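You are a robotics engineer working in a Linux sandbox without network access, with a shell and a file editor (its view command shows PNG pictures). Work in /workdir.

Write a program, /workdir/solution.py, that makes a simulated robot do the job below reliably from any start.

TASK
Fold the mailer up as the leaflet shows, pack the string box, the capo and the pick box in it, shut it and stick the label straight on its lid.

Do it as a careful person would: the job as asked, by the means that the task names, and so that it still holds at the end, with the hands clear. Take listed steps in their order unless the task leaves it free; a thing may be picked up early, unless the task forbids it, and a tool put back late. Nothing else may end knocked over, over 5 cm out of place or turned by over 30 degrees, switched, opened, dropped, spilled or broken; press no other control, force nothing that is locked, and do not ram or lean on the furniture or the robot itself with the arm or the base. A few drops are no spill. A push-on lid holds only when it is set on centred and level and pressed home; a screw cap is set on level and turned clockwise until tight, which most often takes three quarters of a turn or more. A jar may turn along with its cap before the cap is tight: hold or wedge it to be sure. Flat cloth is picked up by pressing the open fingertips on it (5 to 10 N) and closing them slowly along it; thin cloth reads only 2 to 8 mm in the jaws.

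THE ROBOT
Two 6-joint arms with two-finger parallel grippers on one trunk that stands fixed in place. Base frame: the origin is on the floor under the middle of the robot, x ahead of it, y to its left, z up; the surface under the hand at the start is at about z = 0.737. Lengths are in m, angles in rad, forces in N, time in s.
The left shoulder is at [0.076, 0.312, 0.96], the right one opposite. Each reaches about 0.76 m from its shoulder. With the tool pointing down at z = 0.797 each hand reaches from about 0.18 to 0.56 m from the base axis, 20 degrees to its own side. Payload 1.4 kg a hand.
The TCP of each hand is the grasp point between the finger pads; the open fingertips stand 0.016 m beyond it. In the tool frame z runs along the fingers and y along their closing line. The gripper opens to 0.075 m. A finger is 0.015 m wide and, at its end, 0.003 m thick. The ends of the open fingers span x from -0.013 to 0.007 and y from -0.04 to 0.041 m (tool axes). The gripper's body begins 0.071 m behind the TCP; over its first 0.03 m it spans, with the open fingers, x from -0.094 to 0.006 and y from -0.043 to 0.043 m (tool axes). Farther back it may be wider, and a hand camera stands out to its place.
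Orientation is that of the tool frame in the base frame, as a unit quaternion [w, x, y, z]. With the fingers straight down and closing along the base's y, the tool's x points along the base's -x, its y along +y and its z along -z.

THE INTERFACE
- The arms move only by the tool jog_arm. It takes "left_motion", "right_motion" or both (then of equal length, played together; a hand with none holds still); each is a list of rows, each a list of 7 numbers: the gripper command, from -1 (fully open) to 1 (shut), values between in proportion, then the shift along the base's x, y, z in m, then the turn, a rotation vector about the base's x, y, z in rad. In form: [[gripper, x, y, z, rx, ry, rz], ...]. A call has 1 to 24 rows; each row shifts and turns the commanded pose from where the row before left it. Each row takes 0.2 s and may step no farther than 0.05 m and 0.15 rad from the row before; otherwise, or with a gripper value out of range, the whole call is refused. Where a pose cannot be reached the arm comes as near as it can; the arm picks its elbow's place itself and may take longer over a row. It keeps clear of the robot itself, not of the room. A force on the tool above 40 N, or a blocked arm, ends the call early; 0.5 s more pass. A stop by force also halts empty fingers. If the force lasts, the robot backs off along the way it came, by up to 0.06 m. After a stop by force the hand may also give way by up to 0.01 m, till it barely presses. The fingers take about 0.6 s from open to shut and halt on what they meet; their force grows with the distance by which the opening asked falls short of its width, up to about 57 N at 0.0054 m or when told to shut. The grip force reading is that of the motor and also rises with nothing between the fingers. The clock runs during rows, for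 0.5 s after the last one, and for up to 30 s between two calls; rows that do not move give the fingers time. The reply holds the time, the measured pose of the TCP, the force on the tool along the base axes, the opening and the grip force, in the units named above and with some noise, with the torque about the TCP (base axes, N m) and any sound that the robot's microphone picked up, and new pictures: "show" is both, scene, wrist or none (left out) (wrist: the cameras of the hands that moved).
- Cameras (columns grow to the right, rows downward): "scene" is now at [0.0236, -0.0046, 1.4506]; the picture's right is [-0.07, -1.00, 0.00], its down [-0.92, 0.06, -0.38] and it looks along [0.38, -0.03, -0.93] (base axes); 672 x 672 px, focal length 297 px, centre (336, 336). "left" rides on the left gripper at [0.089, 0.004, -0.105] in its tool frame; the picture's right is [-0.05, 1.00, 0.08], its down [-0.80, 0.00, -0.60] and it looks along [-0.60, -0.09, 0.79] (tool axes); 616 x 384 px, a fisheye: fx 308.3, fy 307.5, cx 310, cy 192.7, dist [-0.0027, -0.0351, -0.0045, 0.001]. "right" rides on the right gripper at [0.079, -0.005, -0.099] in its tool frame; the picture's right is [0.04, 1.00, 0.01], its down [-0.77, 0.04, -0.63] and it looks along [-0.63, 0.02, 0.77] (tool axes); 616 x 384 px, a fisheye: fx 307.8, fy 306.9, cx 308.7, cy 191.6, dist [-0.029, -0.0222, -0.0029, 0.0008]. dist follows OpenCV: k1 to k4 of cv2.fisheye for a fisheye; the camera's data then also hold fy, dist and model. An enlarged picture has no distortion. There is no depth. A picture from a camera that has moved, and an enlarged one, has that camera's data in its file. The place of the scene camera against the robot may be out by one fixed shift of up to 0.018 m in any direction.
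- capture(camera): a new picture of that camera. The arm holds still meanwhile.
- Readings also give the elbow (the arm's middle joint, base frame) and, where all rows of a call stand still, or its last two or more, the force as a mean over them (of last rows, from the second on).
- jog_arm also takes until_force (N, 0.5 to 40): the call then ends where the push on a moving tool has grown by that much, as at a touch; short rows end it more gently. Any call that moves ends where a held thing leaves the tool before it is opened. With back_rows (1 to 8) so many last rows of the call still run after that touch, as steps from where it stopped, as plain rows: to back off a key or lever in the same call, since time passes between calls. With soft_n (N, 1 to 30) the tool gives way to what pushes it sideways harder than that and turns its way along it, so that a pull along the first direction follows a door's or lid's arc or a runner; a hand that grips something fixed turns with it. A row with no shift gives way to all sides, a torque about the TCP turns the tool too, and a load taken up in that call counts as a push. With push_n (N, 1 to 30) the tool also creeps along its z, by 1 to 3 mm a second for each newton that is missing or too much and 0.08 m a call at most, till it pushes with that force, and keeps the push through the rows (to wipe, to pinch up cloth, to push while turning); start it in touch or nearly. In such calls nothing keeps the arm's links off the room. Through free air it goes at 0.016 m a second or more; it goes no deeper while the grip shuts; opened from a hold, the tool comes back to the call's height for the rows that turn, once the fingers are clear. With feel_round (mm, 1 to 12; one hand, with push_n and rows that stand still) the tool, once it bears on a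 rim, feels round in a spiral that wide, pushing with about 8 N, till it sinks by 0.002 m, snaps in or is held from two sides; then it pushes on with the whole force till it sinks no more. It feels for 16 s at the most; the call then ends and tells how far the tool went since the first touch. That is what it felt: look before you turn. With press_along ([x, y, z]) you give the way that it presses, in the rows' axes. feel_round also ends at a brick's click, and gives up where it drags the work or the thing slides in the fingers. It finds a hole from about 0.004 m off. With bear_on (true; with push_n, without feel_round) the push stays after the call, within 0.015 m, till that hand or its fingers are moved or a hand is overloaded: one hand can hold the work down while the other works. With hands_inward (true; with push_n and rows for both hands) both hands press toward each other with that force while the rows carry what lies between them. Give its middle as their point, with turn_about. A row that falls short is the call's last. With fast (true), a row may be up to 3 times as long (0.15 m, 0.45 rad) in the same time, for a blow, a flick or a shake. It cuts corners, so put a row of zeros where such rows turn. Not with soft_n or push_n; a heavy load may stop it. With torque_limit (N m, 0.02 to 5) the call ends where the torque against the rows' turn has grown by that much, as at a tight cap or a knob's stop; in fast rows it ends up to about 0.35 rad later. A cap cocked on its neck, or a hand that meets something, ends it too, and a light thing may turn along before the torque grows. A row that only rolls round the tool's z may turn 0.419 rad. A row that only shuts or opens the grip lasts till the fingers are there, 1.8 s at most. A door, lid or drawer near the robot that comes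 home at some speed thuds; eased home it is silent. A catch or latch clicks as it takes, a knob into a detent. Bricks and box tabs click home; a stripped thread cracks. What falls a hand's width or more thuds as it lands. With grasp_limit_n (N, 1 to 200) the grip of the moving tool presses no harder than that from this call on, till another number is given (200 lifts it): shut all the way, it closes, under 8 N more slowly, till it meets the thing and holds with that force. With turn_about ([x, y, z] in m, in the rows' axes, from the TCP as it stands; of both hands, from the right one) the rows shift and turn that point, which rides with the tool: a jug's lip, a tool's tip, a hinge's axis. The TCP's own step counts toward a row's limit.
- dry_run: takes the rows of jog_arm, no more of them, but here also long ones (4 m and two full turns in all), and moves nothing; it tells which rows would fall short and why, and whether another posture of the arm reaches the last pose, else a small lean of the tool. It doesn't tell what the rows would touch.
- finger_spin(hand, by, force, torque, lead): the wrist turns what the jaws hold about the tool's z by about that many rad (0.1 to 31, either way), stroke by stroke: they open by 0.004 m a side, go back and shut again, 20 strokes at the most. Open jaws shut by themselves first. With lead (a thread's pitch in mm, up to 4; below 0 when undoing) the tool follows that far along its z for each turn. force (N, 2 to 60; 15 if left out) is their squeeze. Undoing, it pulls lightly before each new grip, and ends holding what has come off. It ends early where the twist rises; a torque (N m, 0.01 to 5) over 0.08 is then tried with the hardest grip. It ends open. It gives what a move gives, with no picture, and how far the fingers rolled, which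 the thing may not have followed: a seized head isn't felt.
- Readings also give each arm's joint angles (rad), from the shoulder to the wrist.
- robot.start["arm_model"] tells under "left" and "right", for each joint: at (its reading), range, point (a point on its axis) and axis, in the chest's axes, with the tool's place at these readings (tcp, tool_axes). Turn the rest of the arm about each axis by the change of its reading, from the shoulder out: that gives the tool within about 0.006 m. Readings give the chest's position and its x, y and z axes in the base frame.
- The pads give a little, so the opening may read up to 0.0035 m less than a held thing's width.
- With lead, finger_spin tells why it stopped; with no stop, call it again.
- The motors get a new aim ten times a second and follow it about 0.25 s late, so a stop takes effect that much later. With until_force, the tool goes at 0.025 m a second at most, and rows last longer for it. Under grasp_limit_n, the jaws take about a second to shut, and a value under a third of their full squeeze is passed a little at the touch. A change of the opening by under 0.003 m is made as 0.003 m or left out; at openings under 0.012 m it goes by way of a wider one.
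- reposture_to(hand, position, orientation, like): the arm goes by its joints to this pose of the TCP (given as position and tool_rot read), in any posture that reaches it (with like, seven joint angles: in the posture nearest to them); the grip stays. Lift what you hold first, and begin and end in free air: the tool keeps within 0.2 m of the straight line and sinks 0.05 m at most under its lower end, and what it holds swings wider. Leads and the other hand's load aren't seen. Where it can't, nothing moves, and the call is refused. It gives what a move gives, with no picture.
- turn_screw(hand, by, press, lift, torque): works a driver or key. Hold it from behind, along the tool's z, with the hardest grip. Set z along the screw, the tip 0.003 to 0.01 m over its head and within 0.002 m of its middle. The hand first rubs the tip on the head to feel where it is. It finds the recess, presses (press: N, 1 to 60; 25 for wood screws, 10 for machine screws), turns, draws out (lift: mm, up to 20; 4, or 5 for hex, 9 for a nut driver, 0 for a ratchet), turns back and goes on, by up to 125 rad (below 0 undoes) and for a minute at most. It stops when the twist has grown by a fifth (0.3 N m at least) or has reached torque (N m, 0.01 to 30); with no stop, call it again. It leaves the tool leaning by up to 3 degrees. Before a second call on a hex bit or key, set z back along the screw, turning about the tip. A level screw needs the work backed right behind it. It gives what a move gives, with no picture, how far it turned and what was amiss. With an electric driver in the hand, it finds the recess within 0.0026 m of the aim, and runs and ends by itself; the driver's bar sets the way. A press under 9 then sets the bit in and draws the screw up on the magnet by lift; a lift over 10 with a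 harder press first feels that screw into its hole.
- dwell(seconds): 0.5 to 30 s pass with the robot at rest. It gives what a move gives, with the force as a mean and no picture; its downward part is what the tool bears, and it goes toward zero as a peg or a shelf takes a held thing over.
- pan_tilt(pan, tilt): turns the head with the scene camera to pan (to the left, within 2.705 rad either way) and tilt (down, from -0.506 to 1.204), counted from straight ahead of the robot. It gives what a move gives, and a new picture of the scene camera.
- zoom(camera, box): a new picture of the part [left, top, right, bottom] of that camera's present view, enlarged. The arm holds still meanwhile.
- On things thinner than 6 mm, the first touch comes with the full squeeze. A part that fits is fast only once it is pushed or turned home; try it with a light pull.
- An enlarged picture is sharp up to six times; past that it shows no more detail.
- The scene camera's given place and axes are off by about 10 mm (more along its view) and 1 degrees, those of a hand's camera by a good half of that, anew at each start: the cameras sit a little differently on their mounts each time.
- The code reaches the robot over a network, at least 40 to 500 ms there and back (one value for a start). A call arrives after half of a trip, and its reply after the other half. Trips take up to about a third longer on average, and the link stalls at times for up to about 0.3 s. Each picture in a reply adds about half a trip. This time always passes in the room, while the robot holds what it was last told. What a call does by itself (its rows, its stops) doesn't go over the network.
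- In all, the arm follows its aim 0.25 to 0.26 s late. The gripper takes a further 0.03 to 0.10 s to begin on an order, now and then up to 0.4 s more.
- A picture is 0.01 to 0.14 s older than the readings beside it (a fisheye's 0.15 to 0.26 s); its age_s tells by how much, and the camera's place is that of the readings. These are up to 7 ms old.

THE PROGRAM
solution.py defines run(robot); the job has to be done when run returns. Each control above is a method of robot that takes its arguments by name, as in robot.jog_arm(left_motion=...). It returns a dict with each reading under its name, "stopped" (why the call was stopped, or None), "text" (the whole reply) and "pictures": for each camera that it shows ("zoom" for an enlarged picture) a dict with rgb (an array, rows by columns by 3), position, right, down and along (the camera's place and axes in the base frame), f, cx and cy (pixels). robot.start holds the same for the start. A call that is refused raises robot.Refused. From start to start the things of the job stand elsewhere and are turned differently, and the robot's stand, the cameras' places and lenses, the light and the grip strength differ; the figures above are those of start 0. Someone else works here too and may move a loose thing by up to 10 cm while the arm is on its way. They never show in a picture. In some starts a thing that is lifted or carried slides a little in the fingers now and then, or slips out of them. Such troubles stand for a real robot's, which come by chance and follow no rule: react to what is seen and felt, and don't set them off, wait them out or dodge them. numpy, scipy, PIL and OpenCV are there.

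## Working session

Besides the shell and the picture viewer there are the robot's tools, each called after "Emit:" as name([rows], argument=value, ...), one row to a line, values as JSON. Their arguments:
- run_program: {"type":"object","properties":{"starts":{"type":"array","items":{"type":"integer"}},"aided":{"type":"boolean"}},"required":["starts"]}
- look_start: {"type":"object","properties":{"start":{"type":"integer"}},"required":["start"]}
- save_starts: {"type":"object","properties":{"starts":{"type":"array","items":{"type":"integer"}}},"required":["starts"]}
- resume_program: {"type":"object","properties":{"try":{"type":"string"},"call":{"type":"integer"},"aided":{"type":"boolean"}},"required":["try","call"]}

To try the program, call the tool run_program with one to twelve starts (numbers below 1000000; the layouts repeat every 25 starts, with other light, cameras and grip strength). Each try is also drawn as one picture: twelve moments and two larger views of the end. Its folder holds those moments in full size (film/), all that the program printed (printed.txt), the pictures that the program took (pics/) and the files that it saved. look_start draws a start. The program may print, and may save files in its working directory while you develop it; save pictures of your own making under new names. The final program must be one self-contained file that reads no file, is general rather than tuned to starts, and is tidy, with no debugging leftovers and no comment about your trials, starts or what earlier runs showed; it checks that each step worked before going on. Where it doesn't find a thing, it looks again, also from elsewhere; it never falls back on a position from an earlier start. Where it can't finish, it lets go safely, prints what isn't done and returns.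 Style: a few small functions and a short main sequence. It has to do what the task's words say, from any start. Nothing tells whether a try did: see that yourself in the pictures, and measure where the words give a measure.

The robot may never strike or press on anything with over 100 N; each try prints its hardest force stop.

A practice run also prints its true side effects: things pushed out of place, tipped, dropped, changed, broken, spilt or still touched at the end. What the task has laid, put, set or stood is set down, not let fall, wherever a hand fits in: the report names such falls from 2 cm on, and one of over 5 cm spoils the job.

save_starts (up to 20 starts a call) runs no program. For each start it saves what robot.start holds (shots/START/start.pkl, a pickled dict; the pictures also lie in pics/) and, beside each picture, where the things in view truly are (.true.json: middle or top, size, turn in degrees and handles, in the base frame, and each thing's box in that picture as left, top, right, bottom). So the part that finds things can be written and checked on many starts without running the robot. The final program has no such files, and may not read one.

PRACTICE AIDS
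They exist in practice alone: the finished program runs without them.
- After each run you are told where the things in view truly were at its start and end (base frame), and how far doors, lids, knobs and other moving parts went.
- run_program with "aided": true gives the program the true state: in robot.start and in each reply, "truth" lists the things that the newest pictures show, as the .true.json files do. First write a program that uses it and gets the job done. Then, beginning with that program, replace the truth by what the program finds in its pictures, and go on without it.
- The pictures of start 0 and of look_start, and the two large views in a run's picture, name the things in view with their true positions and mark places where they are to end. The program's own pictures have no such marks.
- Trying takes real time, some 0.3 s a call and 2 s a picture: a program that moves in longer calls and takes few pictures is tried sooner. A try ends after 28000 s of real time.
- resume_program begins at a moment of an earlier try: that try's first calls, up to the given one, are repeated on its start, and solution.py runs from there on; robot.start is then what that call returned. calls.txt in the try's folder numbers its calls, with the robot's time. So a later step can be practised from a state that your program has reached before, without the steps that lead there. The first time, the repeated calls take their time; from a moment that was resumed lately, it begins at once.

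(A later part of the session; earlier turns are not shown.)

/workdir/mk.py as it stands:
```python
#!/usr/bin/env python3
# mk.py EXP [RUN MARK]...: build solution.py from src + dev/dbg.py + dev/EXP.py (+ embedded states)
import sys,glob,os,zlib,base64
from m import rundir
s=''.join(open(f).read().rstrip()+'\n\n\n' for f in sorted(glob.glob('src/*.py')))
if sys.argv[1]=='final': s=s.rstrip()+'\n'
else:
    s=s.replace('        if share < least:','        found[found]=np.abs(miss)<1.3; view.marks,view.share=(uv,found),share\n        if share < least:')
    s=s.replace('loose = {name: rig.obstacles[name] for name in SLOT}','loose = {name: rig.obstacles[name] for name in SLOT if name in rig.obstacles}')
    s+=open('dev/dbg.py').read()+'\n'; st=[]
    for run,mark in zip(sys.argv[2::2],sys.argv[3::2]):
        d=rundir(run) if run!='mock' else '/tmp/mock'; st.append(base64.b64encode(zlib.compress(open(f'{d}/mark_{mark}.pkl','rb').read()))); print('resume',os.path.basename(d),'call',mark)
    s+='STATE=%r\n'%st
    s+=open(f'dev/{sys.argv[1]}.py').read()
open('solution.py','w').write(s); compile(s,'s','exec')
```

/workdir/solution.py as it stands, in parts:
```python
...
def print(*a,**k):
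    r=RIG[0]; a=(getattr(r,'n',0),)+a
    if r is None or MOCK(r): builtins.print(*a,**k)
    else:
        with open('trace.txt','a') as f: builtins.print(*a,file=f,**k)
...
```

View /tmp/a.png

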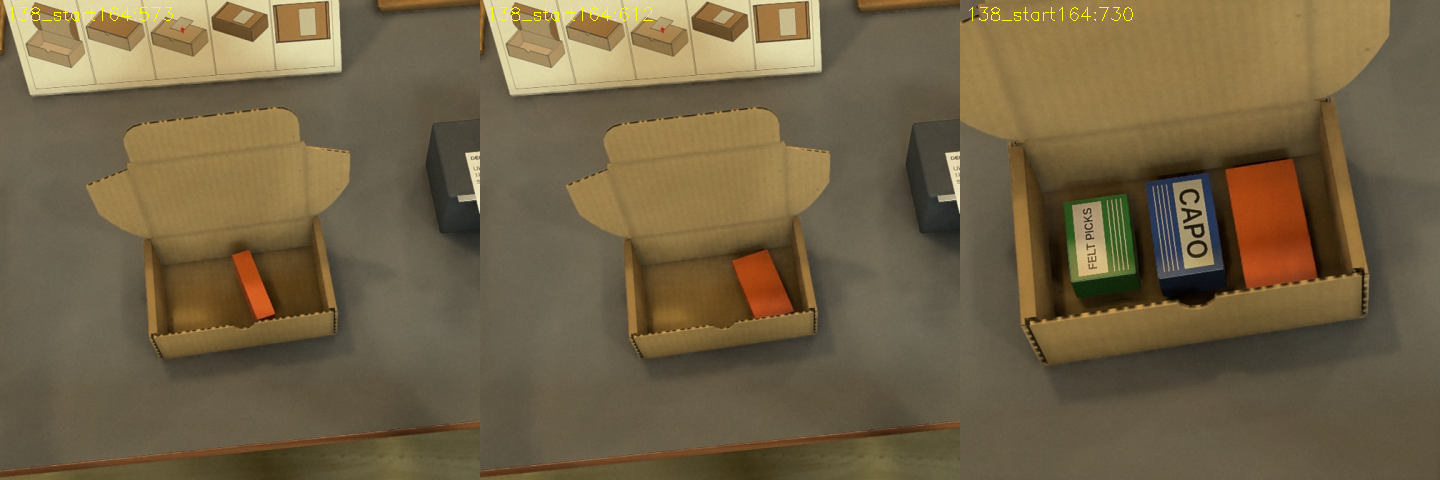

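```bash
cd /workdir && ./mk.py final && wc solution.py && python3 -m pyflakes solution.py; awk 'length>140' solution.py | wc -l; awk '{ if (length>m) m=length } END {print m}' solution.py; grep -n -i -E "start [0-9]|run [0-9]|trial|debug|TODO|truth" solution.py | head; diff <(cat old/final_134.py) solution.py | head -300
```

```text
  2409  16485 126765 solution.py
28
159
2c2
< from contextlib import suppress
---
> from contextlib import contextmanager, suppress
9a10
> from scipy.signal import detrend
694c695,696
<         apart, light = self.card - self.room, np.log(cv2.GaussianBlur(self.rgb.astype(np.float32), (0, 0), 0.8) + 20)
---
>         apart = self.card - 0.05 * BROWN - self.room        # upright card gets bluer light than flat card
>         light = np.log(cv2.GaussianBlur(self.rgb.astype(np.float32), (0, 0), 0.8) + 20)
772c774
<     sounds, adrift = "", False
---
>     sounds, adrift, lid_is_slack = "", False, False
1020,1023c1022,1025
< # The things to pack: size, and weights of log red, green and blue whose least sum marks the colour.
< ITEMS = {"string box": ((0.086, 0.043, 0.020), [(1, -1, 0), (0.6, 0, -0.6)]),
<          "pick box": ((0.055, 0.038, 0.020), [(-1, 1, 0), (0, 1, -1)]),
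<          "capo": ((0.070, 0.040, 0.022), [(-1, 0, 1), (0, -1, 1)])}
---
> # The things to pack: size, weights of log red, green and blue whose least sum marks the colour, and a sum that brown may reach.
> ITEMS = {"string box": ((0.086, 0.043, 0.020), [(1, -1, 0), (0.6, 0, -0.6)], 0.2),
>          "pick box": ((0.055, 0.038, 0.020), [(-1, 1, 0), (0, 1, -1)], 0),
>          "capo": ((0.070, 0.040, 0.022), [(-1, 0, 1), (0, -1, 1)], 0)}
1093c1095
<     size, white, colour, found = A(ITEMS[name][0]), whiteness(view.rgb), tint(name, view), [(0, None)]
---
>     size, white, colour, found = A(ITEMS[name][0]), whiteness(view.rgb), tint(name, view), [(ITEMS[name][2], None)]
1111c1113
<     colour = np.clip((colour - max(0.05, np.percentile(colour, 95))) / 0.2, 0, 1)
---
>     colour = np.clip((colour - max(0.05, np.percentile(colour, (95, 99.9)) @ [0.7, 0.3])) / 0.15, 0, 1)
1117c1119
<             outline = (corners - corners[:, 2:] * sight / sight[2])[:, :2] / step
---
>             outline = ((corners + sight) / (1 + corners[:, 2:] / sight[2]) - sight)[:, :2] / step
1344c1346
<     """Ways to bear on a finished side wall from outside, against the other hand."""
---
>     """Ways to bear on a finished side wall from outside, against the other hand. That lets a slack lid spring up."""
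1349,1350c1351,1352
<             options.append((1 + (tilt / 35) ** 2, Way(hold=[touch.moved(out * 0.04 + UP * 0.05), touch.moved(out * 0.015), touch,
<                                                              touch.moved(force=-5 * out - UP)])))
---
>             options.append((1 + (tilt / 35) ** 2 + 30 * rig.lid_is_slack, Way(
>                 hold=[touch.moved(out * 0.04 + UP * 0.05), touch.moved(out * 0.015), touch, touch.moved(force=-5 * out - UP)])))
1969,1971c1971,1974
< def packing_plans(rig, name, loose):
<     """Costs, hands and ways to take a thing so that it can be set down in the mailer, where that is now or after a move."""
<     obstacles, card, picks = rig.obstacles, rig.world.card(), list(pick_options(loose[name]))
---
> @contextmanager
> def among_others(rig, name, loose):
>     """Let the hands touch this thing, and none of the other two, packed or not."""
>     obstacles = rig.obstacles
1974c1977
<     rated = {hand: rig.rate(hand, picks, card)[0] for hand in HANDS}
---
>     yield
1975a1979,2011
> 
> 
> def lay_flat_options(rig, thing):
>     """Ways to tip a thing that stands on its edge onto its face, to a side where it has room."""
>     (middle, axes, half), card = thing, rig.world.card()
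>     walls, top = card[card[:, 2] > rig.at(0, 0, 8)[2]], middle + UP * (half[2] - 0.007)
>     for away in (axes[:, 1], -axes[:, 1]):
>         lying = Block(middle + away * (half[1] + half[2]), axes, half[[0, 2, 2]])
>         room = min(lying.distance(walls).min(), rig.room(lying.middle) - half[2], -rig.table.distance(lying.middle) - half[0])
>         for tilt, R in LEANS:
>             yield short(room, 0.008, 0.002) + (tilt / 20) ** 2, [
>                 Pose(top + away * far + UP * high, R) for far, high in ((-0.027, 0.06), (-0.027, 0), (0.015, 0), (0, 0.06))]
> 
> 
> def lay_flat(rig, name, loose):
>     """On its edge a thing would stand in the tuck flap's way."""
>     with among_others(rig, name, loose):
>         options = list(lay_flat_options(rig, loose[name]))
>         costs = {hand: rig.rate(hand, options, rig.world.card())[0] for hand in HANDS}
>     hand = min(HANDS, key=lambda h: costs[h].min())
>     if costs[hand].min() == np.inf:
>         raise Trouble(f"no hand reaches the {name}")
>     way = options[costs[hand].argmin()][1]
>     rig.travel({hand: way[0]})
>     rig.settle(hand)
>     rig.move({hand: way}, step=0.007)
> 
> 
> def packing_plans(rig, name, loose):
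>     """Costs, hands and ways to take a thing so that it can be set down in the mailer, where that is now or after a move."""
>     card, picks = rig.world.card(), list(pick_options(loose[name]))
>     with among_others(rig, name, loose):
>         rated = {hand: rig.rate(hand, picks, card)[0] for hand in HANDS}
2060a2097,2103
>     def step(_):
>         on_edge = [name for name, thing in loose.items() if thing.half[2] > thing.half[1]]
>         if on_edge:
>             lay_flat(rig, on_edge[0], loose)
>         else:
>             put_one_in(rig, loose)
> 
2073c2116
<     persist(rig, "packing", lambda _: put_one_in(rig, loose), all_are_in, 12)
---
>     persist(rig, "packing", step, all_are_in, 12)
2186,2187c2229,2230
< def is_flush(rig):
<     """Whether the lid lies flush: a dark slit runs all along each of its sides, and none of the tuck flap shows in front."""
---
> def is_flush(rig, strictly=False):
>     """Whether the lid lies flush: a dark slit runs all along each of its sides, and no tuck flap shows in front; strictly, not even its crease."""
2190,2191c2233,2234
<     along = [[rig.at(u, v, LID_TOP) for u in range(-75, -20)] for v in (-54, -30)]
<     sides, (front, top) = (sample(whiteness(view.rgb), view.project(A(lines))) for lines in (across, along))
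---
>     along = [[rig.at(u, v, LID_TOP) for u in range(-75, -20)] for v in np.linspace(-55, -30, 51)]
>     sides, front = (sample(whiteness(view.rgb), view.project(A(lines))) for lines in (across, along))
2193c2236,2237
<     return np.percentile(slits, 10) > 0.35 and abs(np.median(front - top)) < 0.15
---
>     creased = strictly and np.ptp(detrend(np.median(front[:31], 1))) > 0.08
>     return np.percentile(slits, 10) > 0.35 and abs(np.median(front[2] - front[-1])) < 0.15 and not creased
2213c2257
< def shut_lid(rig):
---
> def shut_lid(rig, strictly=False):
2217c2261
<     def step(_):
---
>     def step(tries):
2219c2263
<             press_lid(rig, [(0, -50)], 12)
---
>             press_lid(rig, [(0, -50)], 12 + 2 * tries)
2225c2269
<         return is_flush(rig)
---
>         return is_flush(rig, strictly)
2227c2271
<     if world.angle("lid") < 66 or not is_flush(rig):
---
>     if world.angle("lid") < 66 or not is_flush(rig, strictly):
2294a2339
>         rig.lid_is_slack = True
2316c2361
<     persist(rig, "sticking the label on", lambda _: stick_label(rig), is_on)
---
>     persist(rig, "sticking the label on", lambda _: stick_label(rig), is_on, 6)
2352c2397
<     yield "keeping the lid shut", shut_lid
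---
>     yield "keeping the lid shut", partial(shut_lid, strictly=True)
python3.13: No module named pyflakes
```

```bash
cd /workdir && python3 - <<'E'
import ast,re
s=open('solution.py').read()
t=ast.parse(s)
names=set()
for n in t.body:
    if isinstance(n,(ast.Import,ast.ImportFrom)):
        for a in n.names: names.add((a.asname or a.name).split('.')[0])
    elif isinstance(n,(ast.FunctionDef,ast.ClassDef)): names.add(n.name)
    elif isinstance(n,ast.Assign):
        for x in ast.walk(n.targets[0]):
            if isinstance(x,ast.Name): names.add(x.id)
for n in sorted(names):
    if len(re.findall(r'\b'+n+r'\b',s))<2: print('unused',n)
E
python3 -c "import solution; print('ok')"; head -20 solution.py; tail -50 solution.py; cp solution.py old/final_139.py; rm -rf old/src_139; cp -r src old/src_139; ps aux | grep python | head
```

```text
unused run
ok
import re
from contextlib import contextmanager, suppress
from functools import cached_property, partial
from itertools import product
from typing import NamedTuple

import cv2
import numpy as np
from scipy.ndimage import grey_erosion, map_coordinates
from scipy.signal import detrend
from scipy.spatial import cKDTree
from scipy.spatial.transform import Rotation

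A = np.array
rad = np.radians
HANDS = LEFT, RIGHT = "left", "right"
SIDE = {LEFT: -1, RIGHT: 1}
OTHER = {LEFT: RIGHT, RIGHT: LEFT}
UP, LEVEL = A([0.0, 0.0, 1.0]), A([1.0, 1.0, 0.0])

    is_on(0)
    persist(rig, "sticking the label on", lambda _: stick_label(rig), is_on, 6)
    press_lid(rig, [(LABEL_U + u, v) for v, u in product((38, 19, 0, -19, -38), (-17, 17))], 5)
    rig.park()


# ---------------------------------------------------------------- the job

def square_up(rig, wish, within):
    """Bring the mailer, if need be, this near (x, y, yaw) to the best place for what comes next."""
    goal = PLACES[place_dislikes(rig, wish).argmin()]

    def is_square(tries):
        look(rig)
        return (np.cos(rig.world.place() - goal) > np.cos(A(within) * (1 + tries / 2))).all()
    if not is_square(0):
        persist(rig, "squaring the mailer up", lambda _: shift_mailer(rig, goal), is_square)


def steps():
    yield "finding the things", get_bearings
    yield "turning the blank", partial(square_up, wish=FOR_WALLS, within=(1, 1, 0.52))
    yield "lifting the back wall", partial(raise_wall, wall="back", least=44)
    for wall in FORE:
        yield f"raising the {wall} wall", partial(raise_wall, wall=wall, least=83)
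    yield "squaring the mailer up", partial(square_up, wish=FOR_SIDES, within=(0.025, 0.035, 0.11))
    for wall in FORE:
        yield f"keeping the {wall} wall up", partial(raise_wall, wall=wall, least=77)
    for hand, wall in product(HANDS, FORE):
        yield f"folding the {hand} {wall} ear in", partial(fold_ear, hand=hand, wall=wall)
    for hand in HANDS:
        yield f"folding the {hand} side wall", partial(fold_side, hand=hand)
    yield "packing the string box, the capo and the pick box", pack
    yield "squaring the mailer up again", partial(square_up, wish=FOR_LID, within=(0.06, 0.06, 0.25))
    yield "folding the lid's flaps", fold_flaps
    yield "shutting the lid", shut_lid
    yield "sticking the label on", label_lid
    yield "keeping the lid shut", partial(shut_lid, strictly=True)


def run(robot):
    rig, to_do = Rig(robot), list(steps())
    try:
        while to_do:
            to_do[0][1](rig)
            del to_do[0]
    except (Trouble, robot.Refused) as trouble:
        with suppress(Trouble, robot.Refused):
            let_go(rig)
        print(f"Stopped: {trouble}. Not done: {', '.join(what for what, _ in to_do)}.")
agent     1901  0.0  0.0   4320  2668 ?        S    19:15   0:00 grep python
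```

Emit:
run_program(starts=[175,176,177,178,179,180,181,182,183,184,185,186], aided=false)

```text
start 175: the program ran to its end; ended at 1454 s after 764 calls; force stops 0; side effects: none; picture: runs/139_start175/film.png
truly, at the start (base frame, m): mailer middle [0.401, -0.107, 0.739], turned -34.0 degrees; string box middle [0.373, 0.289, 0.752], turned -86.0 degrees; mailer inside top [0.403, -0.104, 0.74], turned -34.0 degrees; capo middle [0.459, 0.3, 0.753], turned -82.0 degrees; pick box middle [0.559, 0.306, 0.753], turned -177.0 degrees; label middle [0.484, -0.361, 0.812], turned -83.0 degrees; mailer left front ear middle [0.251, -0.112, 0.739], turned to -0.0 degrees (shut 90.0, open 0.0); mailer front wall middle [0.352, -0.181, 0.739], turned to 0.0 degrees (shut 90.0, open 0.0); mailer left outer wall middle [0.296, -0.037, 0.739], turned to 0.0 degrees (shut 90.0, open 0.0); mailer left wall top middle [0.27, -0.02, 0.739], turned to 0.0 degrees (shut 90.0, open 0.0); mailer left lid wing middle [0.41, 0.101, 0.739], turned to 0.0 degrees (shut 90.0, open 0.0); mailer left inner wall middle [0.245, -0.003, 0.739], turned to 0.0 degrees (shut 90.0, open 0.0); spares tray middle [0.459, 0.3, 0.742], turned -82.0 degrees; mailer left back ear middle [0.348, 0.034, 0.739], turned to 0.0 degrees (shut 90.0, open 0.0); mailer back wall middle [0.45, -0.033, 0.739], turned to -0.0 degrees (shut 90.0, open 0.0); mailer right front ear middle [0.454, -0.248, 0.739], turned to -0.0 degrees (shut 90.0, open 0.0)
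truly, at the end (base frame, m): mailer middle [0.448, -0.002, 0.739], turned -82.0 degrees; mailer inside top [0.452, -0.002, 0.74], turned -82.0 degrees; label middle [0.454, -0.021, 0.793], turned -82.0 degrees; empty can middle [0.146, -0.712, 0.953], turned -176.0 degrees; empty can middle [0.061, -0.719, 0.953], turned -176.0 degrees; chess clock middle [0.047, 0.74, 0.752], turned -171.0 degrees; spares tray middle [0.459, 0.3, 0.742], turned -82.0 degrees; label feeder middle [0.522, -0.356, 0.775], turned -83.0 degrees
truly, parts that move: mailer left front ear turns from 90 (shut) to 0 (open) degrees: -0 at the start, -69.7 to 145.6 on the way, 89.5 at the end; mailer front wall turns from 90 (shut) to 0 (open) degrees: 0 at the start, 0 to 158.3 on the way, 89.2 at the end; mailer left outer wall turns from 90 (shut) to 0 (open) degrees: 0 at the start, -3.2 to 90.5 on the way, 89.5 at the end; mailer left wall top turns from 90 (shut) to 0 (open) degrees: 0 at the start, 0 to 156.2 on the way, 89.6 at the end; mailer left lid wing turns from 90 (shut) to 0 (open) degrees: 0 at the start, 0 to 144.9 on the way, 88.9 at the end; mailer left inner wall turns from 90 (shut) to 0 (open) degrees: 0 at the start, -1.9 to 111.3 on the way, 89.7 at the end; mailer left back ear turns from 90 (shut) to 0 (open) degrees: 0 at the start, -41.7 to 164.4 on the way, 89.6 at the end; mailer back wall turns from 90 (shut) to 0 (open) degrees: -0 at the start, -0 to 151.5 on the way, 91.2 at the end
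packing: it is not seen where it was

start 176: the program ran to its end; ended at 1540 s after 828 calls; force stops 0; side effects: none; picture: runs/139_start176/film.png
truly, at the start (base frame, m): mailer middle [0.498, 0.035, 0.74], turned 36.0 degrees; string box middle [0.445, 0.419, 0.753], turned -82.0 degrees; mailer inside top [0.496, 0.038, 0.741], turned 36.0 degrees; capo middle [0.532, 0.436, 0.754], turned -79.0 degrees; pick box middle [0.627, 0.438, 0.753], turned -5.0 degrees; label middle [0.649, -0.199, 0.813], turned -86.0 degrees; mailer left back ear middle [0.348, 0.034, 0.74], turned to 0.0 degrees (shut 90.0, open 0.0); mailer left inner wall middle [0.346, -0.075, 0.74], turned to -0.0 degrees (shut 90.0, open 0.0); mailer left wall top middle [0.371, -0.057, 0.74], turned to 0.0 degrees (shut 90.0, open 0.0); mailer left lid wing middle [0.307, 0.116, 0.74], turned to 0.0 degrees (shut 90.0, open 0.0); black player clock key middle [0.192, 0.771, 0.787], slid to -0.0 (shut 0.0, open 0.003); mailer left outer wall middle [0.396, -0.039, 0.74], turned to -0.0 degrees (shut 90.0, open 0.0); clock reset key middle [0.135, 0.774, 0.784], slid to -0.0 (shut 0.0, open 0.003); chess clock middle [0.135, 0.774, 0.752], turned 177.0 degrees; mailer back wall middle [0.446, 0.107, 0.74], turned to -0.0 degrees (shut 90.0, open 0.0); white player clock key middle [0.078, 0.776, 0.787], slid to -0.0 (shut 0.0, open 0.003)
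truly, at the end (base frame, m): mailer middle [0.413, 0.002, 0.74], turned -83.0 degrees; pick box middle [0.413, 0.053, 0.751], turned 11.0 degrees; label middle [0.418, -0.016, 0.795], turned -84.0 degrees; empty can middle [0.35, -0.655, 0.956], turned -169.0 degrees; empty can middle [0.266, -0.671, 0.956], turned -169.0 degrees; mailer right front ear middle [0.389, -0.096, 0.767], turned to 89.5 degrees (shut 90.0, open 0.0); mailer right wall top middle [0.424, -0.092, 0.795], turned to 83.4 degrees (shut 90.0, open 0.0); mailer right outer wall middle [0.424, -0.095, 0.768], turned to 89.5 degrees (shut 90.0, open 0.0); chess clock middle [0.135, 0.774, 0.752], turned 177.0 degrees; mailer right inner wall middle [0.423, -0.088, 0.769], turned to 95.8 degrees (shut 90.0, open 0.0); mailer right lid wing middle [0.422, -0.084, 0.772], turned to 88.9 degrees (shut 90.0, open 0.0); spares tray middle [0.532, 0.436, 0.744], turned -79.0 degrees; mailer front wall middle [0.351, -0.005, 0.767], turned to 89.2 degrees (shut 90.0, open 0.0); mailer tuck flap middle [0.354, -0.004, 0.766], turned to 88.6 degrees (shut 90.0, open 0.0); mailer lid middle [0.413, 0.002, 0.793], turned to 90.9 degrees (shut 90.0, open 0.0)
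truly, parts that move: mailer left back ear turns from 90 (shut) to 0 (open) degrees: 0 at the start, -29.7 to 168 on the way, 89.6 at the end; mailer left inner wall turns from 90 (shut) to 0 (open) degrees: -0 at the start, -5.2 to 110.6 on the way, 89.6 at the end; mailer left wall top turns from 90 (shut) to 0 (open) degrees: 0 at the start, 0 to 157.6 on the way, 90.7 at the end; mailer left lid wing turns from 90 (shut) to 0 (open) degrees: 0 at the start, 0 to 148.7 on the way, 87.8 at the end; black player clock key slides from 0 (shut) to 3 (open) mm: -0 at the start, -0 to -0 on the way, -0 at the end; mailer left outer wall turns from 90 (shut) to 0 (open) degrees: -0 at the start, -2.7 to 90.5 on the way, 89.5 at the end; clock reset key slides from 0 (shut) to 3 (open) mm: -0 at the start, -0 to -0 on the way, -0 at the end; mailer back wall turns from 90 (shut) to 0 (open) degrees: -0 at the start, -0 to 148.2 on the way, 91.3 at the end
packing: a finger comes down on something

start 177: the program ran to its end; ended at 1733 s after 844 calls; force stops 1, the hardest at 46 N; side effects: none; picture: runs/139_start177/film.png
truly, at the start (base frame, m): mailer middle [0.359, 0.099, 0.748], turned -66.0 degrees; string box middle [0.312, 0.398, 0.762], turned -82.0 degrees; mailer inside top [0.363, 0.101, 0.749], turned -66.0 degrees; capo middle [0.39, 0.413, 0.762], turned -79.0 degrees; pick box middle [0.471, 0.404, 0.762], turned 101.0 degrees; label middle [0.503, -0.22, 0.821], turned -81.0 degrees; mailer front wall middle [0.278, 0.063, 0.748], turned to 0.0 degrees (shut 90.0, open 0.0); mailer right front ear middle [0.329, -0.048, 0.748], turned to -0.0 degrees (shut 90.0, open 0.0); mailer left inner wall middle [0.282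, 0.27, 0.748], turned to 0.0 degrees (shut 90.0, open 0.0); spares tray middle [0.39, 0.413, 0.752], turned -79.0 degrees; mailer left wall top middle [0.294, 0.242, 0.748], turned to 0.0 degrees (shut 90.0, open 0.0); mailer left back ear middle [0.389, 0.247, 0.748], turned to 0.0 degrees (shut 90.0, open 0.0); mailer left outer wall middle [0.307, 0.214, 0.748], turned to 0.0 degrees (shut 90.0, open 0.0); mailer right outer wall middle [0.411, -0.016, 0.748], turned to 0.0 degrees (shut 90.0, open 0.0); mailer right wall top middle [0.424, -0.044, 0.748], turned to 0.0 degrees (shut 90.0, open 0.0); mailer left lid wing middle [0.477, 0.27, 0.748], turned to 0.0 degrees (shut 90.0, open 0.0)
truly, at the end (base frame, m): mailer middle [0.411, 0.061, 0.748], turned -74.0 degrees; mailer inside top [0.415, 0.062, 0.749], turned -74.0 degrees; label middle [0.421, 0.048, 0.803], turned -73.0 degrees; spares tray middle [0.39, 0.413, 0.752], turned -79.0 degrees; empty can middle [0.21, -0.656, 0.96], turned -169.0 degrees; empty can middle [0.127, -0.672, 0.96], turned -169.0 degrees; label feeder middle [0.541, -0.214, 0.784], turned -81.0 degrees; mailer right front ear middle [0.405, -0.04, 0.775], turned to 89.5 degrees (shut 90.0, open 0.0); mailer right wall top middle [0.438, -0.031, 0.804], turned to 81.3 degrees (shut 90.0, open 0.0); mailer left wall top middle [0.385, 0.152, 0.803], turned to 93.3 degrees (shut 90.0, open 0.0); mailer left front ear middle [0.351, 0.142, 0.775], turned to 89.5 degrees (shut 90.0, open 0.0); mailer left outer wall middle [0.384, 0.155, 0.776], turned to 89.5 degrees (shut 90.0, open 0.0); mailer right outer wall middle [0.439, -0.034, 0.776], turned to 89.6 degrees (shut 90.0, open 0.0); mailer right inner wall middle [0.437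, -0.027, 0.777], turned to 97.9 degrees (shut 90.0, open 0.0); mailer right lid wing middle [0.435, -0.023, 0.78], turned to 88.9 degrees (shut 90.0, open 0.0); mailer left inner wall middle [0.386, 0.149, 0.776], turned to 86.3 degrees (shut 90.0, open 0.0)
truly, parts that move: mailer front wall turns from 90 (shut) to 0 (open) degrees: 0 at the start, 0 to 145.6 on the way, 89.3 at the end; mailer right front ear turns from 90 (shut) to 0 (open) degrees: -0 at the start, -26.2 to 164.3 on the way, 89.5 at the end; mailer left inner wall turns from 90 (shut) to 0 (open) degrees: 0 at the start, -1.6 to 108.4 on the way, 86.3 at the end; mailer left wall top turns from 90 (shut) to 0 (open) degrees: 0 at the start, 0 to 156 on the way, 93.3 at the end; mailer left back ear turns from 90 (shut) to 0 (open) degrees: 0 at the start, -52.1 to 169.1 on the way, 89.6 at the end; mailer left outer wall turns from 90 (shut) to 0 (open) degrees: 0 at the start, -1.8 to 92.6 on the way, 89.5 at the end; mailer right outer wall turns from 90 (shut) to 0 (open) degrees: 0 at the start, -0.1 to 90.5 on the way, 89.6 at the end; mailer right wall top turns from 90 (shut) to 0 (open) degrees: 0 at the start, -0.3 to 157.4 on the way, 81.3 at the end
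folding the left side wall: an arm was held up on its way

start 178: the program ran to its end; ended at 1967 s after 869 calls; force stops 1, the hardest at 40 N; side effects: none; picture: runs/139_start178/film.png
truly, at the start (base frame, m): mailer middle [0.443, 0.141, 0.745], turned -94.0 degrees; string box middle [0.323, 0.443, 0.757], turned -77.0 degrees; mailer inside top [0.447, 0.141, 0.746], turned -94.0 degrees; capo middle [0.409, 0.468, 0.76], turned -74.0 degrees; pick box middle [0.505, 0.491, 0.759], turned 2.0 degrees; label middle [0.565, -0.142, 0.818], turned -80.0 degrees; mailer right front ear middle [0.346, 0.026, 0.745], turned to -0.0 degrees (shut 90.0, open 0.0); mailer left front ear middle [0.364, 0.269, 0.745], turned to -0.0 degrees (shut 90.0, open 0.0); mailer front wall middle [0.354, 0.148, 0.745], turned to 0.0 degrees (shut 90.0, open 0.0); mailer right outer wall middle [0.434, 0.016, 0.745], turned to 0.0 degrees (shut 90.0, open 0.0); mailer right wall top middle [0.431, -0.015, 0.745], turned to 0.0 degrees (shut 90.0, open 0.0); mailer right inner wall middle [0.429, -0.045, 0.745], turned to 0.0 degrees (shut 90.0, open 0.0); mailer left wall top middle [0.454, 0.298, 0.745], turned to 0.0 degrees (shut 90.0, open 0.0); mailer left outer wall middle [0.452, 0.267, 0.745], turned to 0.0 degrees (shut 90.0, open 0.0); mailer left inner wall middle [0.456, 0.328, 0.745], turned to 0.0 degrees (shut 90.0, open 0.0); spares tray middle [0.409, 0.468, 0.749], turned -74.0 degrees
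truly, at the end (base frame, m): mailer middle [0.429, -0.142, 0.745], turned -82.0 degrees; string box middle [0.444, -0.191, 0.756], turned -172.0 degrees; capo middle [0.433, -0.136, 0.758], turned -172.0 degrees; pick box middle [0.426, -0.083, 0.757], turned 7.0 degrees; label middle [0.433, -0.161, 0.799], turned -82.0 degrees; empty can middle [0.284, -0.597, 0.965], turned -166.0 degrees; mailer right wall top middle [0.442, -0.236, 0.8], turned to 83.7 degrees (shut 90.0, open 0.0); mailer right front ear middle [0.408, -0.241, 0.771], turned to 89.8 degrees (shut 90.0, open 0.0); mailer right outer wall middle [0.443, -0.239, 0.773], turned to 89.5 degrees (shut 90.0, open 0.0); mailer right lid wing middle [0.441, -0.228, 0.777], turned to 88.9 degrees (shut 90.0, open 0.0); mailer right inner wall middle [0.442, -0.232, 0.774], turned to 95.5 degrees (shut 90.0, open 0.0); empty can middle [0.202, -0.617, 0.965], turned -166.0 degrees; mailer front wall middle [0.367, -0.151, 0.772], turned to 89.4 degrees (shut 90.0, open 0.0); mailer tuck flap middle [0.37, -0.15, 0.771], turned to 88.4 degrees (shut 90.0, open 0.0); spares tray middle [0.409, 0.468, 0.749], turned -74.0 degrees; mailer lid middle [0.429, -0.142, 0.798], turned to 91.1 degrees (shut 90.0, open 0.0)
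truly, parts that move: mailer right front ear turns from 90 (shut) to 0 (open) degrees: -0 at the start, -72.2 to 169.3 on the way, 89.8 at the end; mailer left front ear turns from 90 (shut) to 0 (open) degrees: -0 at the start, -72.2 to 170.4 on the way, 89.8 at the end; mailer front wall turns from 90 (shut) to 0 (open) degrees: 0 at the start, 0 to 159 on the way, 89.4 at the end; mailer right outer wall turns from 90 (shut) to 0 (open) degrees: 0 at the start, 0 to 90.5 on the way, 89.5 at the end; mailer right wall top turns from 90 (shut) to 0 (open) degrees: 0 at the start, -0.4 to 157.3 on the way, 83.7 at the end; mailer right inner wall turns from 90 (shut) to 0 (open) degrees: 0 at the start, -5.7 to 106.1 on the way, 95.5 at the end; mailer left wall top turns from 90 (shut) to 0 (open) degrees: 0 at the start, -0.1 to 154.2 on the way, 89.4 at the end; mailer left outer wall turns from 90 (shut) to 0 (open) degrees: 0 at the start, -2.5 to 90.5 on the way, 89.5 at the end

start 179: the program ran to its end; ended at 1657 s after 831 calls; force stops 1, the hardest at 40 N; side effects: none; picture: runs/139_start179/film.png
truly, at the start (base frame, m): mailer middle [0.393, -0.197, 0.746], turned -73.0 degrees; string box middle [0.425, 0.146, 0.759], turned -107.0 degrees; mailer inside top [0.397, -0.196, 0.748], turned -73.0 degrees; capo middle [0.508, 0.126, 0.76], turned -103.0 degrees; pick box middle [0.589, 0.133, 0.76], turned -28.0 degrees; label middle [0.329, -0.477, 0.82], turned -108.0 degrees; mailer front wall middle [0.308, -0.223, 0.746], turned to 0.0 degrees (shut 90.0, open 0.0); mailer right front ear middle [0.345, -0.339, 0.746], turned to -0.0 degrees (shut 90.0, open 0.0); mailer right outer wall middle [0.43, -0.317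, 0.746], turned to 0.0 degrees (shut 90.0, open 0.0); mailer left front ear middle [0.273, -0.105, 0.746], turned to -0.0 degrees (shut 90.0, open 0.0); clock reset key middle [0.234, 0.614, 0.788], slid to -0.0 (shut 0.0, open 0.003); black player clock key middle [0.287, 0.629, 0.79], slid to -0.0 (shut 0.0, open 0.003); mailer right wall top middle [0.439, -0.347, 0.746], turned to 0.0 degrees (shut 90.0, open 0.0); white player clock key middle [0.182, 0.6, 0.79], slid to -0.0 (shut 0.0, open 0.003); mailer left outer wall middle [0.356, -0.076, 0.746], turned to 0.0 degrees (shut 90.0, open 0.0); mailer back wall middle [0.478, -0.171, 0.746], turned to -0.0 degrees (shut 90.0, open 0.0)
truly, at the end (base frame, m): mailer middle [0.425, -0.159, 0.746], turned -79.0 degrees; string box middle [0.438, -0.215, 0.757], turned 10.0 degrees; mailer inside top [0.429, -0.159, 0.748], turned -79.0 degrees; capo middle [0.426, -0.159, 0.758], turned 10.0 degrees; pick box middle [0.402, -0.109, 0.758], turned 12.0 degrees; label middle [0.43, -0.178, 0.801], turned -78.0 degrees; white player clock key middle [0.182, 0.6, 0.79], slid to -0.0 (shut 0.0, open 0.003); clock reset key middle [0.234, 0.614, 0.788], slid to -0.0 (shut 0.0, open 0.003); black player clock key middle [0.287, 0.629, 0.79], slid to -0.0 (shut 0.0, open 0.003); label feeder middle [0.365, -0.489, 0.782], turned -108.0 degrees; chess clock middle [0.234, 0.614, 0.757], turned -165.0 degrees; mailer right front ear middle [0.41, -0.259, 0.773], turned to 89.5 degrees (shut 90.0, open 0.0); mailer right wall top middle [0.444, -0.253, 0.802], turned to 83.5 degrees (shut 90.0, open 0.0); mailer right outer wall middle [0.444, -0.256, 0.774], turned to 89.5 degrees (shut 90.0, open 0.0); mailer right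 lid wing middle [0.442, -0.245, 0.779], turned to 88.9 degrees (shut 90.0, open 0.0); mailer right inner wall middle [0.443, -0.249, 0.775], turned to 95.7 degrees (shut 90.0, open 0.0)
truly, parts that move: mailer front wall turns from 90 (shut) to 0 (open) degrees: 0 at the start, 0 to 159 on the way, 89.2 at the end; mailer right front ear turns from 90 (shut) to 0 (open) degrees: -0 at the start, -72.4 to 169.1 on the way, 89.5 at the end; mailer right outer wall turns from 90 (shut) to 0 (open) degrees: 0 at the start, 0 to 90.5 on the way, 89.5 at the end; mailer left front ear turns from 90 (shut) to 0 (open) degrees: -0 at the start, -72.4 to 172 on the way, 89.7 at the end; clock reset key slides from 0 (shut) to 3 (open) mm: -0 at the start, -0 to -0 on the way, -0 at the end; black player clock key slides from 0 (shut) to 3 (open) mm: -0 at the start, -0 to -0 on the way, -0 at the end; mailer right wall top turns from 90 (shut) to 0 (open) degrees: 0 at the start, -0.1 to 157.3 on the way, 83.5 at the end; white player clock key slides from 0 (shut) to 3 (open) mm: -0 at the start, -0 to -0 on the way, -0 at the end
packing: the fingers are empty

start 180: the program ran to its end; ended at 1662 s after 844 calls; force stops 0; side effects: none; picture: runs/139_start180/film.png
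truly, at the start (base frame, m): mailer middle [0.456, 0.017, 0.733], turned 159.0 degrees; string box middle [0.433, 0.306, 0.747], turned -88.0 degrees; mailer inside top [0.455, 0.013, 0.734], turned 159.0 degrees; capo middle [0.512, 0.313, 0.748], turned -85.0 degrees; pick box middle [0.586, 0.32, 0.747], turned -82.0 degrees; label middle [0.576, -0.315, 0.806], turned -87.0 degrees; mailer right back ear middle [0.311, -0.022, 0.733], turned to 0.0 degrees (shut 90.0, open 0.0); mailer right lid wing middle [0.293, -0.112, 0.733], turned to 0.0 degrees (shut 90.0, open 0.0); mailer right wall top middle [0.31, 0.073, 0.733], turned to 0.0 degrees (shut 90.0, open 0.0); mailer right inner wall middle [0.281, 0.083, 0.733], turned to 0.0 degrees (shut 90.0, open 0.0); mailer right outer wall middle [0.339, 0.062, 0.733], turned to -0.0 degrees (shut 90.0, open 0.0); mailer back wall middle [0.425, -0.067, 0.733], turned to -0.0 degrees (shut 90.0, open 0.0); mailer lid middle [0.394, -0.148, 0.733], turned to -0.0 degrees (shut 90.0, open 0.0); black player clock key middle [0.184, 0.649, 0.776], slid to -0.0 (shut 0.0, open 0.003); mailer right front ear middle [0.374, 0.142, 0.733], turned to -0.0 degrees (shut 90.0, open 0.0); clock reset key middle [0.131, 0.642, 0.773], slid to -0.0 (shut 0.0, open 0.003)
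truly, at the end (base frame, m): mailer middle [0.45, 0.0, 0.733], turned -82.0 degrees; mailer inside top [0.454, 0.0, 0.734], turned -82.0 degrees; pick box middle [0.44, 0.053, 0.745], turned 7.0 degrees; label middle [0.461, -0.016, 0.788], turned -82.0 degrees; black player clock key middle [0.184, 0.649, 0.776], slid to -0.0 (shut 0.0, open 0.003); chess clock middle [0.131, 0.642, 0.743], turned -172.0 degrees; empty can middle [0.233, -0.731, 0.948], turned -175.0 degrees; empty can middle [0.148, -0.738, 0.948], turned -175.0 degrees; spares tray middle [0.512, 0.313, 0.737], turned -85.0 degrees; mailer right front ear middle [0.429, -0.099, 0.759], turned to 89.5 degrees (shut 90.0, open 0.0); label feeder middle [0.614, -0.313, 0.769], turned -87.0 degrees; mailer right wall top middle [0.464, -0.094, 0.788], turned to 81.2 degrees (shut 90.0, open 0.0); mailer right outer wall middle [0.464, -0.098, 0.761], turned to 89.6 degrees (shut 90.0, open 0.0)
truly, parts that move: mailer right back ear turns from 90 (shut) to 0 (open) degrees: 0 at the start, -30.4 to 168.1 on the way, 89.6 at the end; mailer right lid wing turns from 90 (shut) to 0 (open) degrees: 0 at the start, 0 to 145.9 on the way, 88.9 at the end; mailer right wall top turns from 90 (shut) to 0 (open) degrees: 0 at the start, -0.3 to 157.3 on the way, 81.2 at the end; mailer right inner wall turns from 90 (shut) to 0 (open) degrees: 0 at the start, -5.4 to 107.5 on the way, 98 at the end; mailer right outer wall turns from 90 (shut) to 0 (open) degrees: -0 at the start, -0 to 90.6 on the way, 89.6 at the end; mailer back wall turns from 90 (shut) to 0 (open) degrees: -0 at the start, -0 to 155.6 on the way, 91.1 at the end; mailer lid turns from 90 (shut) to 0 (open) degrees: -0 at the start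, -1.7 to 91.1 on the way, 91.1 at the end; black player clock key slides from 0 (shut) to 3 (open) mm: -0 at the start, -0 to -0 on the way, -0 at the end

start 181: the program ran to its end; ended at 1453 s after 755 calls; force stops 0; side effects: none; picture: runs/139_start181/film.png
truly, at the start (base frame, m): mailer middle [0.473, -0.112, 0.744], turned -131.0 degrees; string box middle [0.538, 0.256, 0.757], turned -104.0 degrees; mailer inside top [0.476, -0.115, 0.746], turned -131.0 degrees; capo middle [0.616, 0.242, 0.759], turned -100.0 degrees; pick box middle [0.702, 0.229, 0.758], turned 150.0 degrees; label middle [0.473, -0.443, 0.818], turned -97.0 degrees; mailer right front ear middle [0.327, -0.146, 0.744], turned to -0.0 degrees (shut 90.0, open 0.0); mailer right outer wall middle [0.39, -0.207, 0.744], turned to 0.0 degrees (shut 90.0, open 0.0); mailer right wall top middle [0.37, -0.23, 0.744], turned to 0.0 degrees (shut 90.0, open 0.0); mailer right inner wall middle [0.35, -0.253, 0.744], turned to 0.0 degrees (shut 90.0, open 0.0); mailer front wall middle [0.407, -0.054, 0.744], turned to 0.0 degrees (shut 90.0, open 0.0); white player clock key middle [0.32, 0.688, 0.79], slid to -0.0 (shut 0.0, open 0.003); clock reset key middle [0.373, 0.671, 0.787], slid to -0.0 (shut 0.0, open 0.003); mailer right back ear middle [0.459, -0.262, 0.744], turned to 0.0 degrees (shut 90.0, open 0.0); black player clock key middle [0.426, 0.654, 0.79], slid to -0.0 (shut 0.0, open 0.003); chess clock middle [0.373, 0.671, 0.756], turned 162.0 degrees
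truly, at the end (base frame, m): mailer middle [0.428, -0.001, 0.744], turned -73.0 degrees; label middle [0.439, -0.014, 0.799], turned -73.0 degrees; empty can middle [0.051, -0.696, 0.962], turned 170.0 degrees; white player clock key middle [0.32, 0.688, 0.79], slid to -0.0 (shut 0.0, open 0.003); clock reset key middle [0.373, 0.671, 0.787], slid to -0.0 (shut 0.0, open 0.003); empty can middle [-0.032, -0.681, 0.962], turned 170.0 degrees; chess clock middle [0.373, 0.671, 0.756], turned 162.0 degrees; black player clock key middle [0.426, 0.654, 0.79], slid to -0.0 (shut 0.0, open 0.003); label feeder middle [0.511, -0.447, 0.78], turned -97.0 degrees
truly, parts that move: mailer right front ear turns from 90 (shut) to 0 (open) degrees: -0 at the start, -28.3 to 167.6 on the way, 89.5 at the end; mailer right outer wall turns from 90 (shut) to 0 (open) degrees: 0 at the start, 0 to 90.5 on the way, 89.6 at the end; mailer right wall top turns from 90 (shut) to 0 (open) degrees: 0 at the start, -0.2 to 157.4 on the way, 81.6 at the end; mailer right inner wall turns from 90 (shut) to 0 (open) degrees: 0 at the start, -5.5 to 104.4 on the way, 97.6 at the end; mailer front wall turns from 90 (shut) to 0 (open) degrees: 0 at the start, 0 to 146.9 on the way, 89.4 at the end; white player clock key slides from 0 (shut) to 3 (open) mm: -0 at the start, -0 to -0 on the way, -0 at the end; clock reset key slides from 0 (shut) to 3 (open) mm: -0 at the start, -0 to -0 on the way, -0 at the end; mailer right back ear turns from 90 (shut) to 0 (open) degrees: 0 at the start, -42.8 to 171.6 on the way, 89.6 at the end
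packing: a finger comes down on something

start 182: the program ran to its end; ended at 20 s after 11 calls; force stops 0; side effects: none; picture: runs/139_start182/film.png
truly, at the start (base frame, m): mailer middle [0.344, 0.01, 0.736], turned -88.0 degrees; string box middle [0.407, 0.363, 0.751], turned -87.0 degrees; mailer inside top [0.348, 0.011, 0.738], turned -88.0 degrees; capo middle [0.49, 0.372, 0.751], turned -84.0 degrees; pick box middle [0.57, 0.35, 0.749], turned -112.0 degrees; label middle [0.482, -0.247, 0.81], turned -91.0 degrees; mailer front wall middle [0.255, 0.008, 0.736], turned to 0.0 degrees (shut 90.0, open 0.0); mailer right front ear middle [0.26, -0.114, 0.736], turned to -0.0 degrees (shut 90.0, open 0.0); mailer right outer wall middle [0.348, -0.115, 0.736], turned to 0.0 degrees (shut 90.0, open 0.0); mailer left inner wall middle [0.338, 0.198, 0.736], turned to 0.0 degrees (shut 90.0, open 0.0); mailer right wall top middle [0.349, -0.146, 0.736], turned to 0.0 degrees (shut 90.0, open 0.0); mailer left front ear middle [0.253, 0.13, 0.736], turned to -0.0 degrees (shut 90.0, open 0.0); mailer left wall top middle [0.339, 0.167, 0.736], turned to 0.0 degrees (shut 90.0, open 0.0); mailer back wall middle [0.433, 0.013, 0.736], turned to -0.0 degrees (shut 90.0, open 0.0); mailer left outer wall middle [0.34, 0.136, 0.736], turned to 0.0 degrees (shut 90.0, open 0.0); mailer right inner wall middle [0.35, -0.177, 0.736], turned to 0.0 degrees (shut 90.0, open 0.0)
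truly, at the end (base frame, m): mailer middle [0.344, 0.01, 0.736], turned -88.0 degrees; string box middle [0.407, 0.363, 0.751], turned -87.0 degrees; mailer inside top [0.348, 0.011, 0.738], turned -88.0 degrees; capo middle [0.49, 0.372, 0.751], turned -84.0 degrees; pick box middle [0.57, 0.35, 0.749], turned -112.0 degrees; label middle [0.482, -0.247, 0.81], turned -91.0 degrees; mailer right inner wall middle [0.35, -0.177, 0.736], turned to 0.0 degrees (shut 90.0, open 0.0); mailer right wall top middle [0.349, -0.146, 0.736], turned to 0.0 degrees (shut 90.0, open 0.0); label feeder middle [0.52, -0.248, 0.772], turned -91.0 degrees; mailer right front ear middle [0.26, -0.114, 0.736], turned to -0.0 degrees (shut 90.0, open 0.0); mailer right outer wall middle [0.348, -0.115, 0.736], turned to 0.0 degrees (shut 90.0, open 0.0); mailer right back ear middle [0.436, -0.109, 0.736], turned to 0.0 degrees (shut 90.0, open 0.0); spares tray middle [0.49, 0.372, 0.741], turned -84.0 degrees; mailer left inner wall middle [0.338, 0.198, 0.736], turned to 0.0 degrees (shut 90.0, open 0.0); chess clock middle [0.158, 0.817, 0.748], turned -171.0 degrees; mailer left wall top middle [0.339, 0.167, 0.736], turned to 0.0 degrees (shut 90.0, open 0.0)
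truly, parts that move: mailer front wall turns from 90 (shut) to 0 (open) degrees: 0 at the start, 0 to 0 on the way, 0 at the end; mailer right front ear turns from 90 (shut) to 0 (open) degrees: -0 at the start, -0 to -0 on the way, -0 at the end; mailer right outer wall turns from 90 (shut) to 0 (open) degrees: 0 at the start, 0 to 0 on the way, 0 at the end; mailer left inner wall turns from 90 (shut) to 0 (open) degrees: 0 at the start, 0 to 0 on the way, 0 at the end; mailer right wall top turns from 90 (shut) to 0 (open) degrees: 0 at the start, 0 to 0 on the way, 0 at the end; mailer left front ear turns from 90 (shut) to 0 (open) degrees: -0 at the start, -0 to -0 on the way, -0 at the end; mailer left wall top turns from 90 (shut) to 0 (open) degrees: 0 at the start, 0 to 0 on the way, 0 at the end; mailer back wall turns from 90 (shut) to 0 (open) degrees: -0 at the start, -0 to -0 on the way, -0 at the end
Stopped: the flat mailer is not to be seen. Not done: finding the things, turning the blank, lifting the back wall, raising the front wall, raising the back wall, squaring the mailer up, keeping the front wall up, keeping the back wall up, folding the left front ear in, folding the left back ear in, folding the right front ear in, folding the right back ear in, folding the left side wall, folding the right side wall, packing the string box, the capo and the pick box, squaring the mailer up again, folding the lid's flaps, shutting the lid, sticking the label on, keeping the lid shut.

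start 183: the program ran to its end; ended at 1796 s after 898 calls; force stops 1, the hardest at 40 N; side effects: none; picture: runs/139_start183/film.png
truly, at the start (base frame, m): mailer middle [0.353, -0.006, 0.744], turned -115.0 degrees; string box middle [0.327, 0.289, 0.757], turned -85.0 degrees; mailer inside top [0.356, -0.008, 0.745], turned -115.0 degrees; capo middle [0.411, 0.302, 0.759], turned -81.0 degrees; pick box middle [0.491, 0.314, 0.757], turned 102.0 degrees; label middle [0.492, -0.297, 0.817], turned -86.0 degrees; mailer right outer wall middle [0.299, -0.12, 0.744], turned to 0.0 degrees (shut 90.0, open 0.0); mailer right wall top middle [0.286, -0.148, 0.744], turned to 0.0 degrees (shut 90.0, open 0.0); mailer right back ear middle [0.38, -0.154, 0.744], turned to 0.0 degrees (shut 90.0, open 0.0); mailer right front ear middle [0.221, -0.079, 0.744], turned to -0.0 degrees (shut 90.0, open 0.0); mailer right inner wall middle [0.273, -0.175, 0.744], turned to 0.0 degrees (shut 90.0, open 0.0); mailer back wall middle [0.433, -0.044, 0.744], turned to -0.0 degrees (shut 90.0, open 0.0); mailer front wall middle [0.272, 0.032, 0.744], turned to 0.0 degrees (shut 90.0, open 0.0); mailer left front ear middle [0.326, 0.142, 0.744], turned to -0.0 degrees (shut 90.0, open 0.0); spares tray middle [0.411, 0.302, 0.748], turned -81.0 degrees; mailer left inner wall middle [0.433, 0.163, 0.744], turned to 0.0 degrees (shut 90.0, open 0.0)
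truly, at the end (base frame, m): mailer middle [0.39, -0.002, 0.744], turned -75.0 degrees; mailer inside top [0.394, -0.001, 0.745], turned -75.0 degrees; label middle [0.399, -0.02, 0.798], turned -75.0 degrees; empty can middle [0.16, -0.717, 0.96], turned -173.0 degrees; empty can middle [0.076, -0.728, 0.96], turned -173.0 degrees; spares tray middle [0.411, 0.302, 0.748], turned -81.0 degrees; label feeder middle [0.53, -0.294, 0.78], turned -86.0 degrees; mailer right front ear middle [0.381, -0.103, 0.77], turned to 89.5 degrees (shut 90.0, open 0.0); mailer right wall top middle [0.415, -0.094, 0.799], turned to 85.7 degrees (shut 90.0, open 0.0); mailer right outer wall middle [0.416, -0.097, 0.771], turned to 89.5 degrees (shut 90.0, open 0.0); mailer right inner wall middle [0.414, -0.09, 0.772], turned to 93.6 degrees (shut 90.0, open 0.0); mailer right lid wing middle [0.412, -0.086, 0.776], turned to 88.9 degrees (shut 90.0, open 0.0)
truly, parts that move: mailer right outer wall turns from 90 (shut) to 0 (open) degrees: 0 at the start, -0.1 to 90.5 on the way, 89.5 at the end; mailer right wall top turns from 90 (shut) to 0 (open) degrees: 0 at the start, -0.3 to 157.3 on the way, 85.7 at the end; mailer right back ear turns from 90 (shut) to 0 (open) degrees: 0 at the start, -34.4 to 169.3 on the way, 89.5 at the end; mailer right front ear turns from 90 (shut) to 0 (open) degrees: -0 at the start, -30 to 166.1 on the way, 89.5 at the end; mailer right inner wall turns from 90 (shut) to 0 (open) degrees: 0 at the start, -5.8 to 109.4 on the way, 93.6 at the end; mailer back wall turns from 90 (shut) to 0 (open) degrees: -0 at the start, -0 to 149.6 on the way, 91.2 at the end; mailer front wall turns from 90 (shut) to 0 (open) degrees: 0 at the start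, 0 to 147.3 on the way, 89.3 at the end; mailer left front ear turns from 90 (shut) to 0 (open) degrees: -0 at the start, -30.9 to 163.1 on the way, 89.5 at the end
folding the left side wall: the inner wall does not go in over the ears
folding the right side wall: the fingers close on nothing

start 184: the program ran to its end; ended at 1506 s after 757 calls; force stops 0; side effects: none; picture: runs/139_start184/film.png
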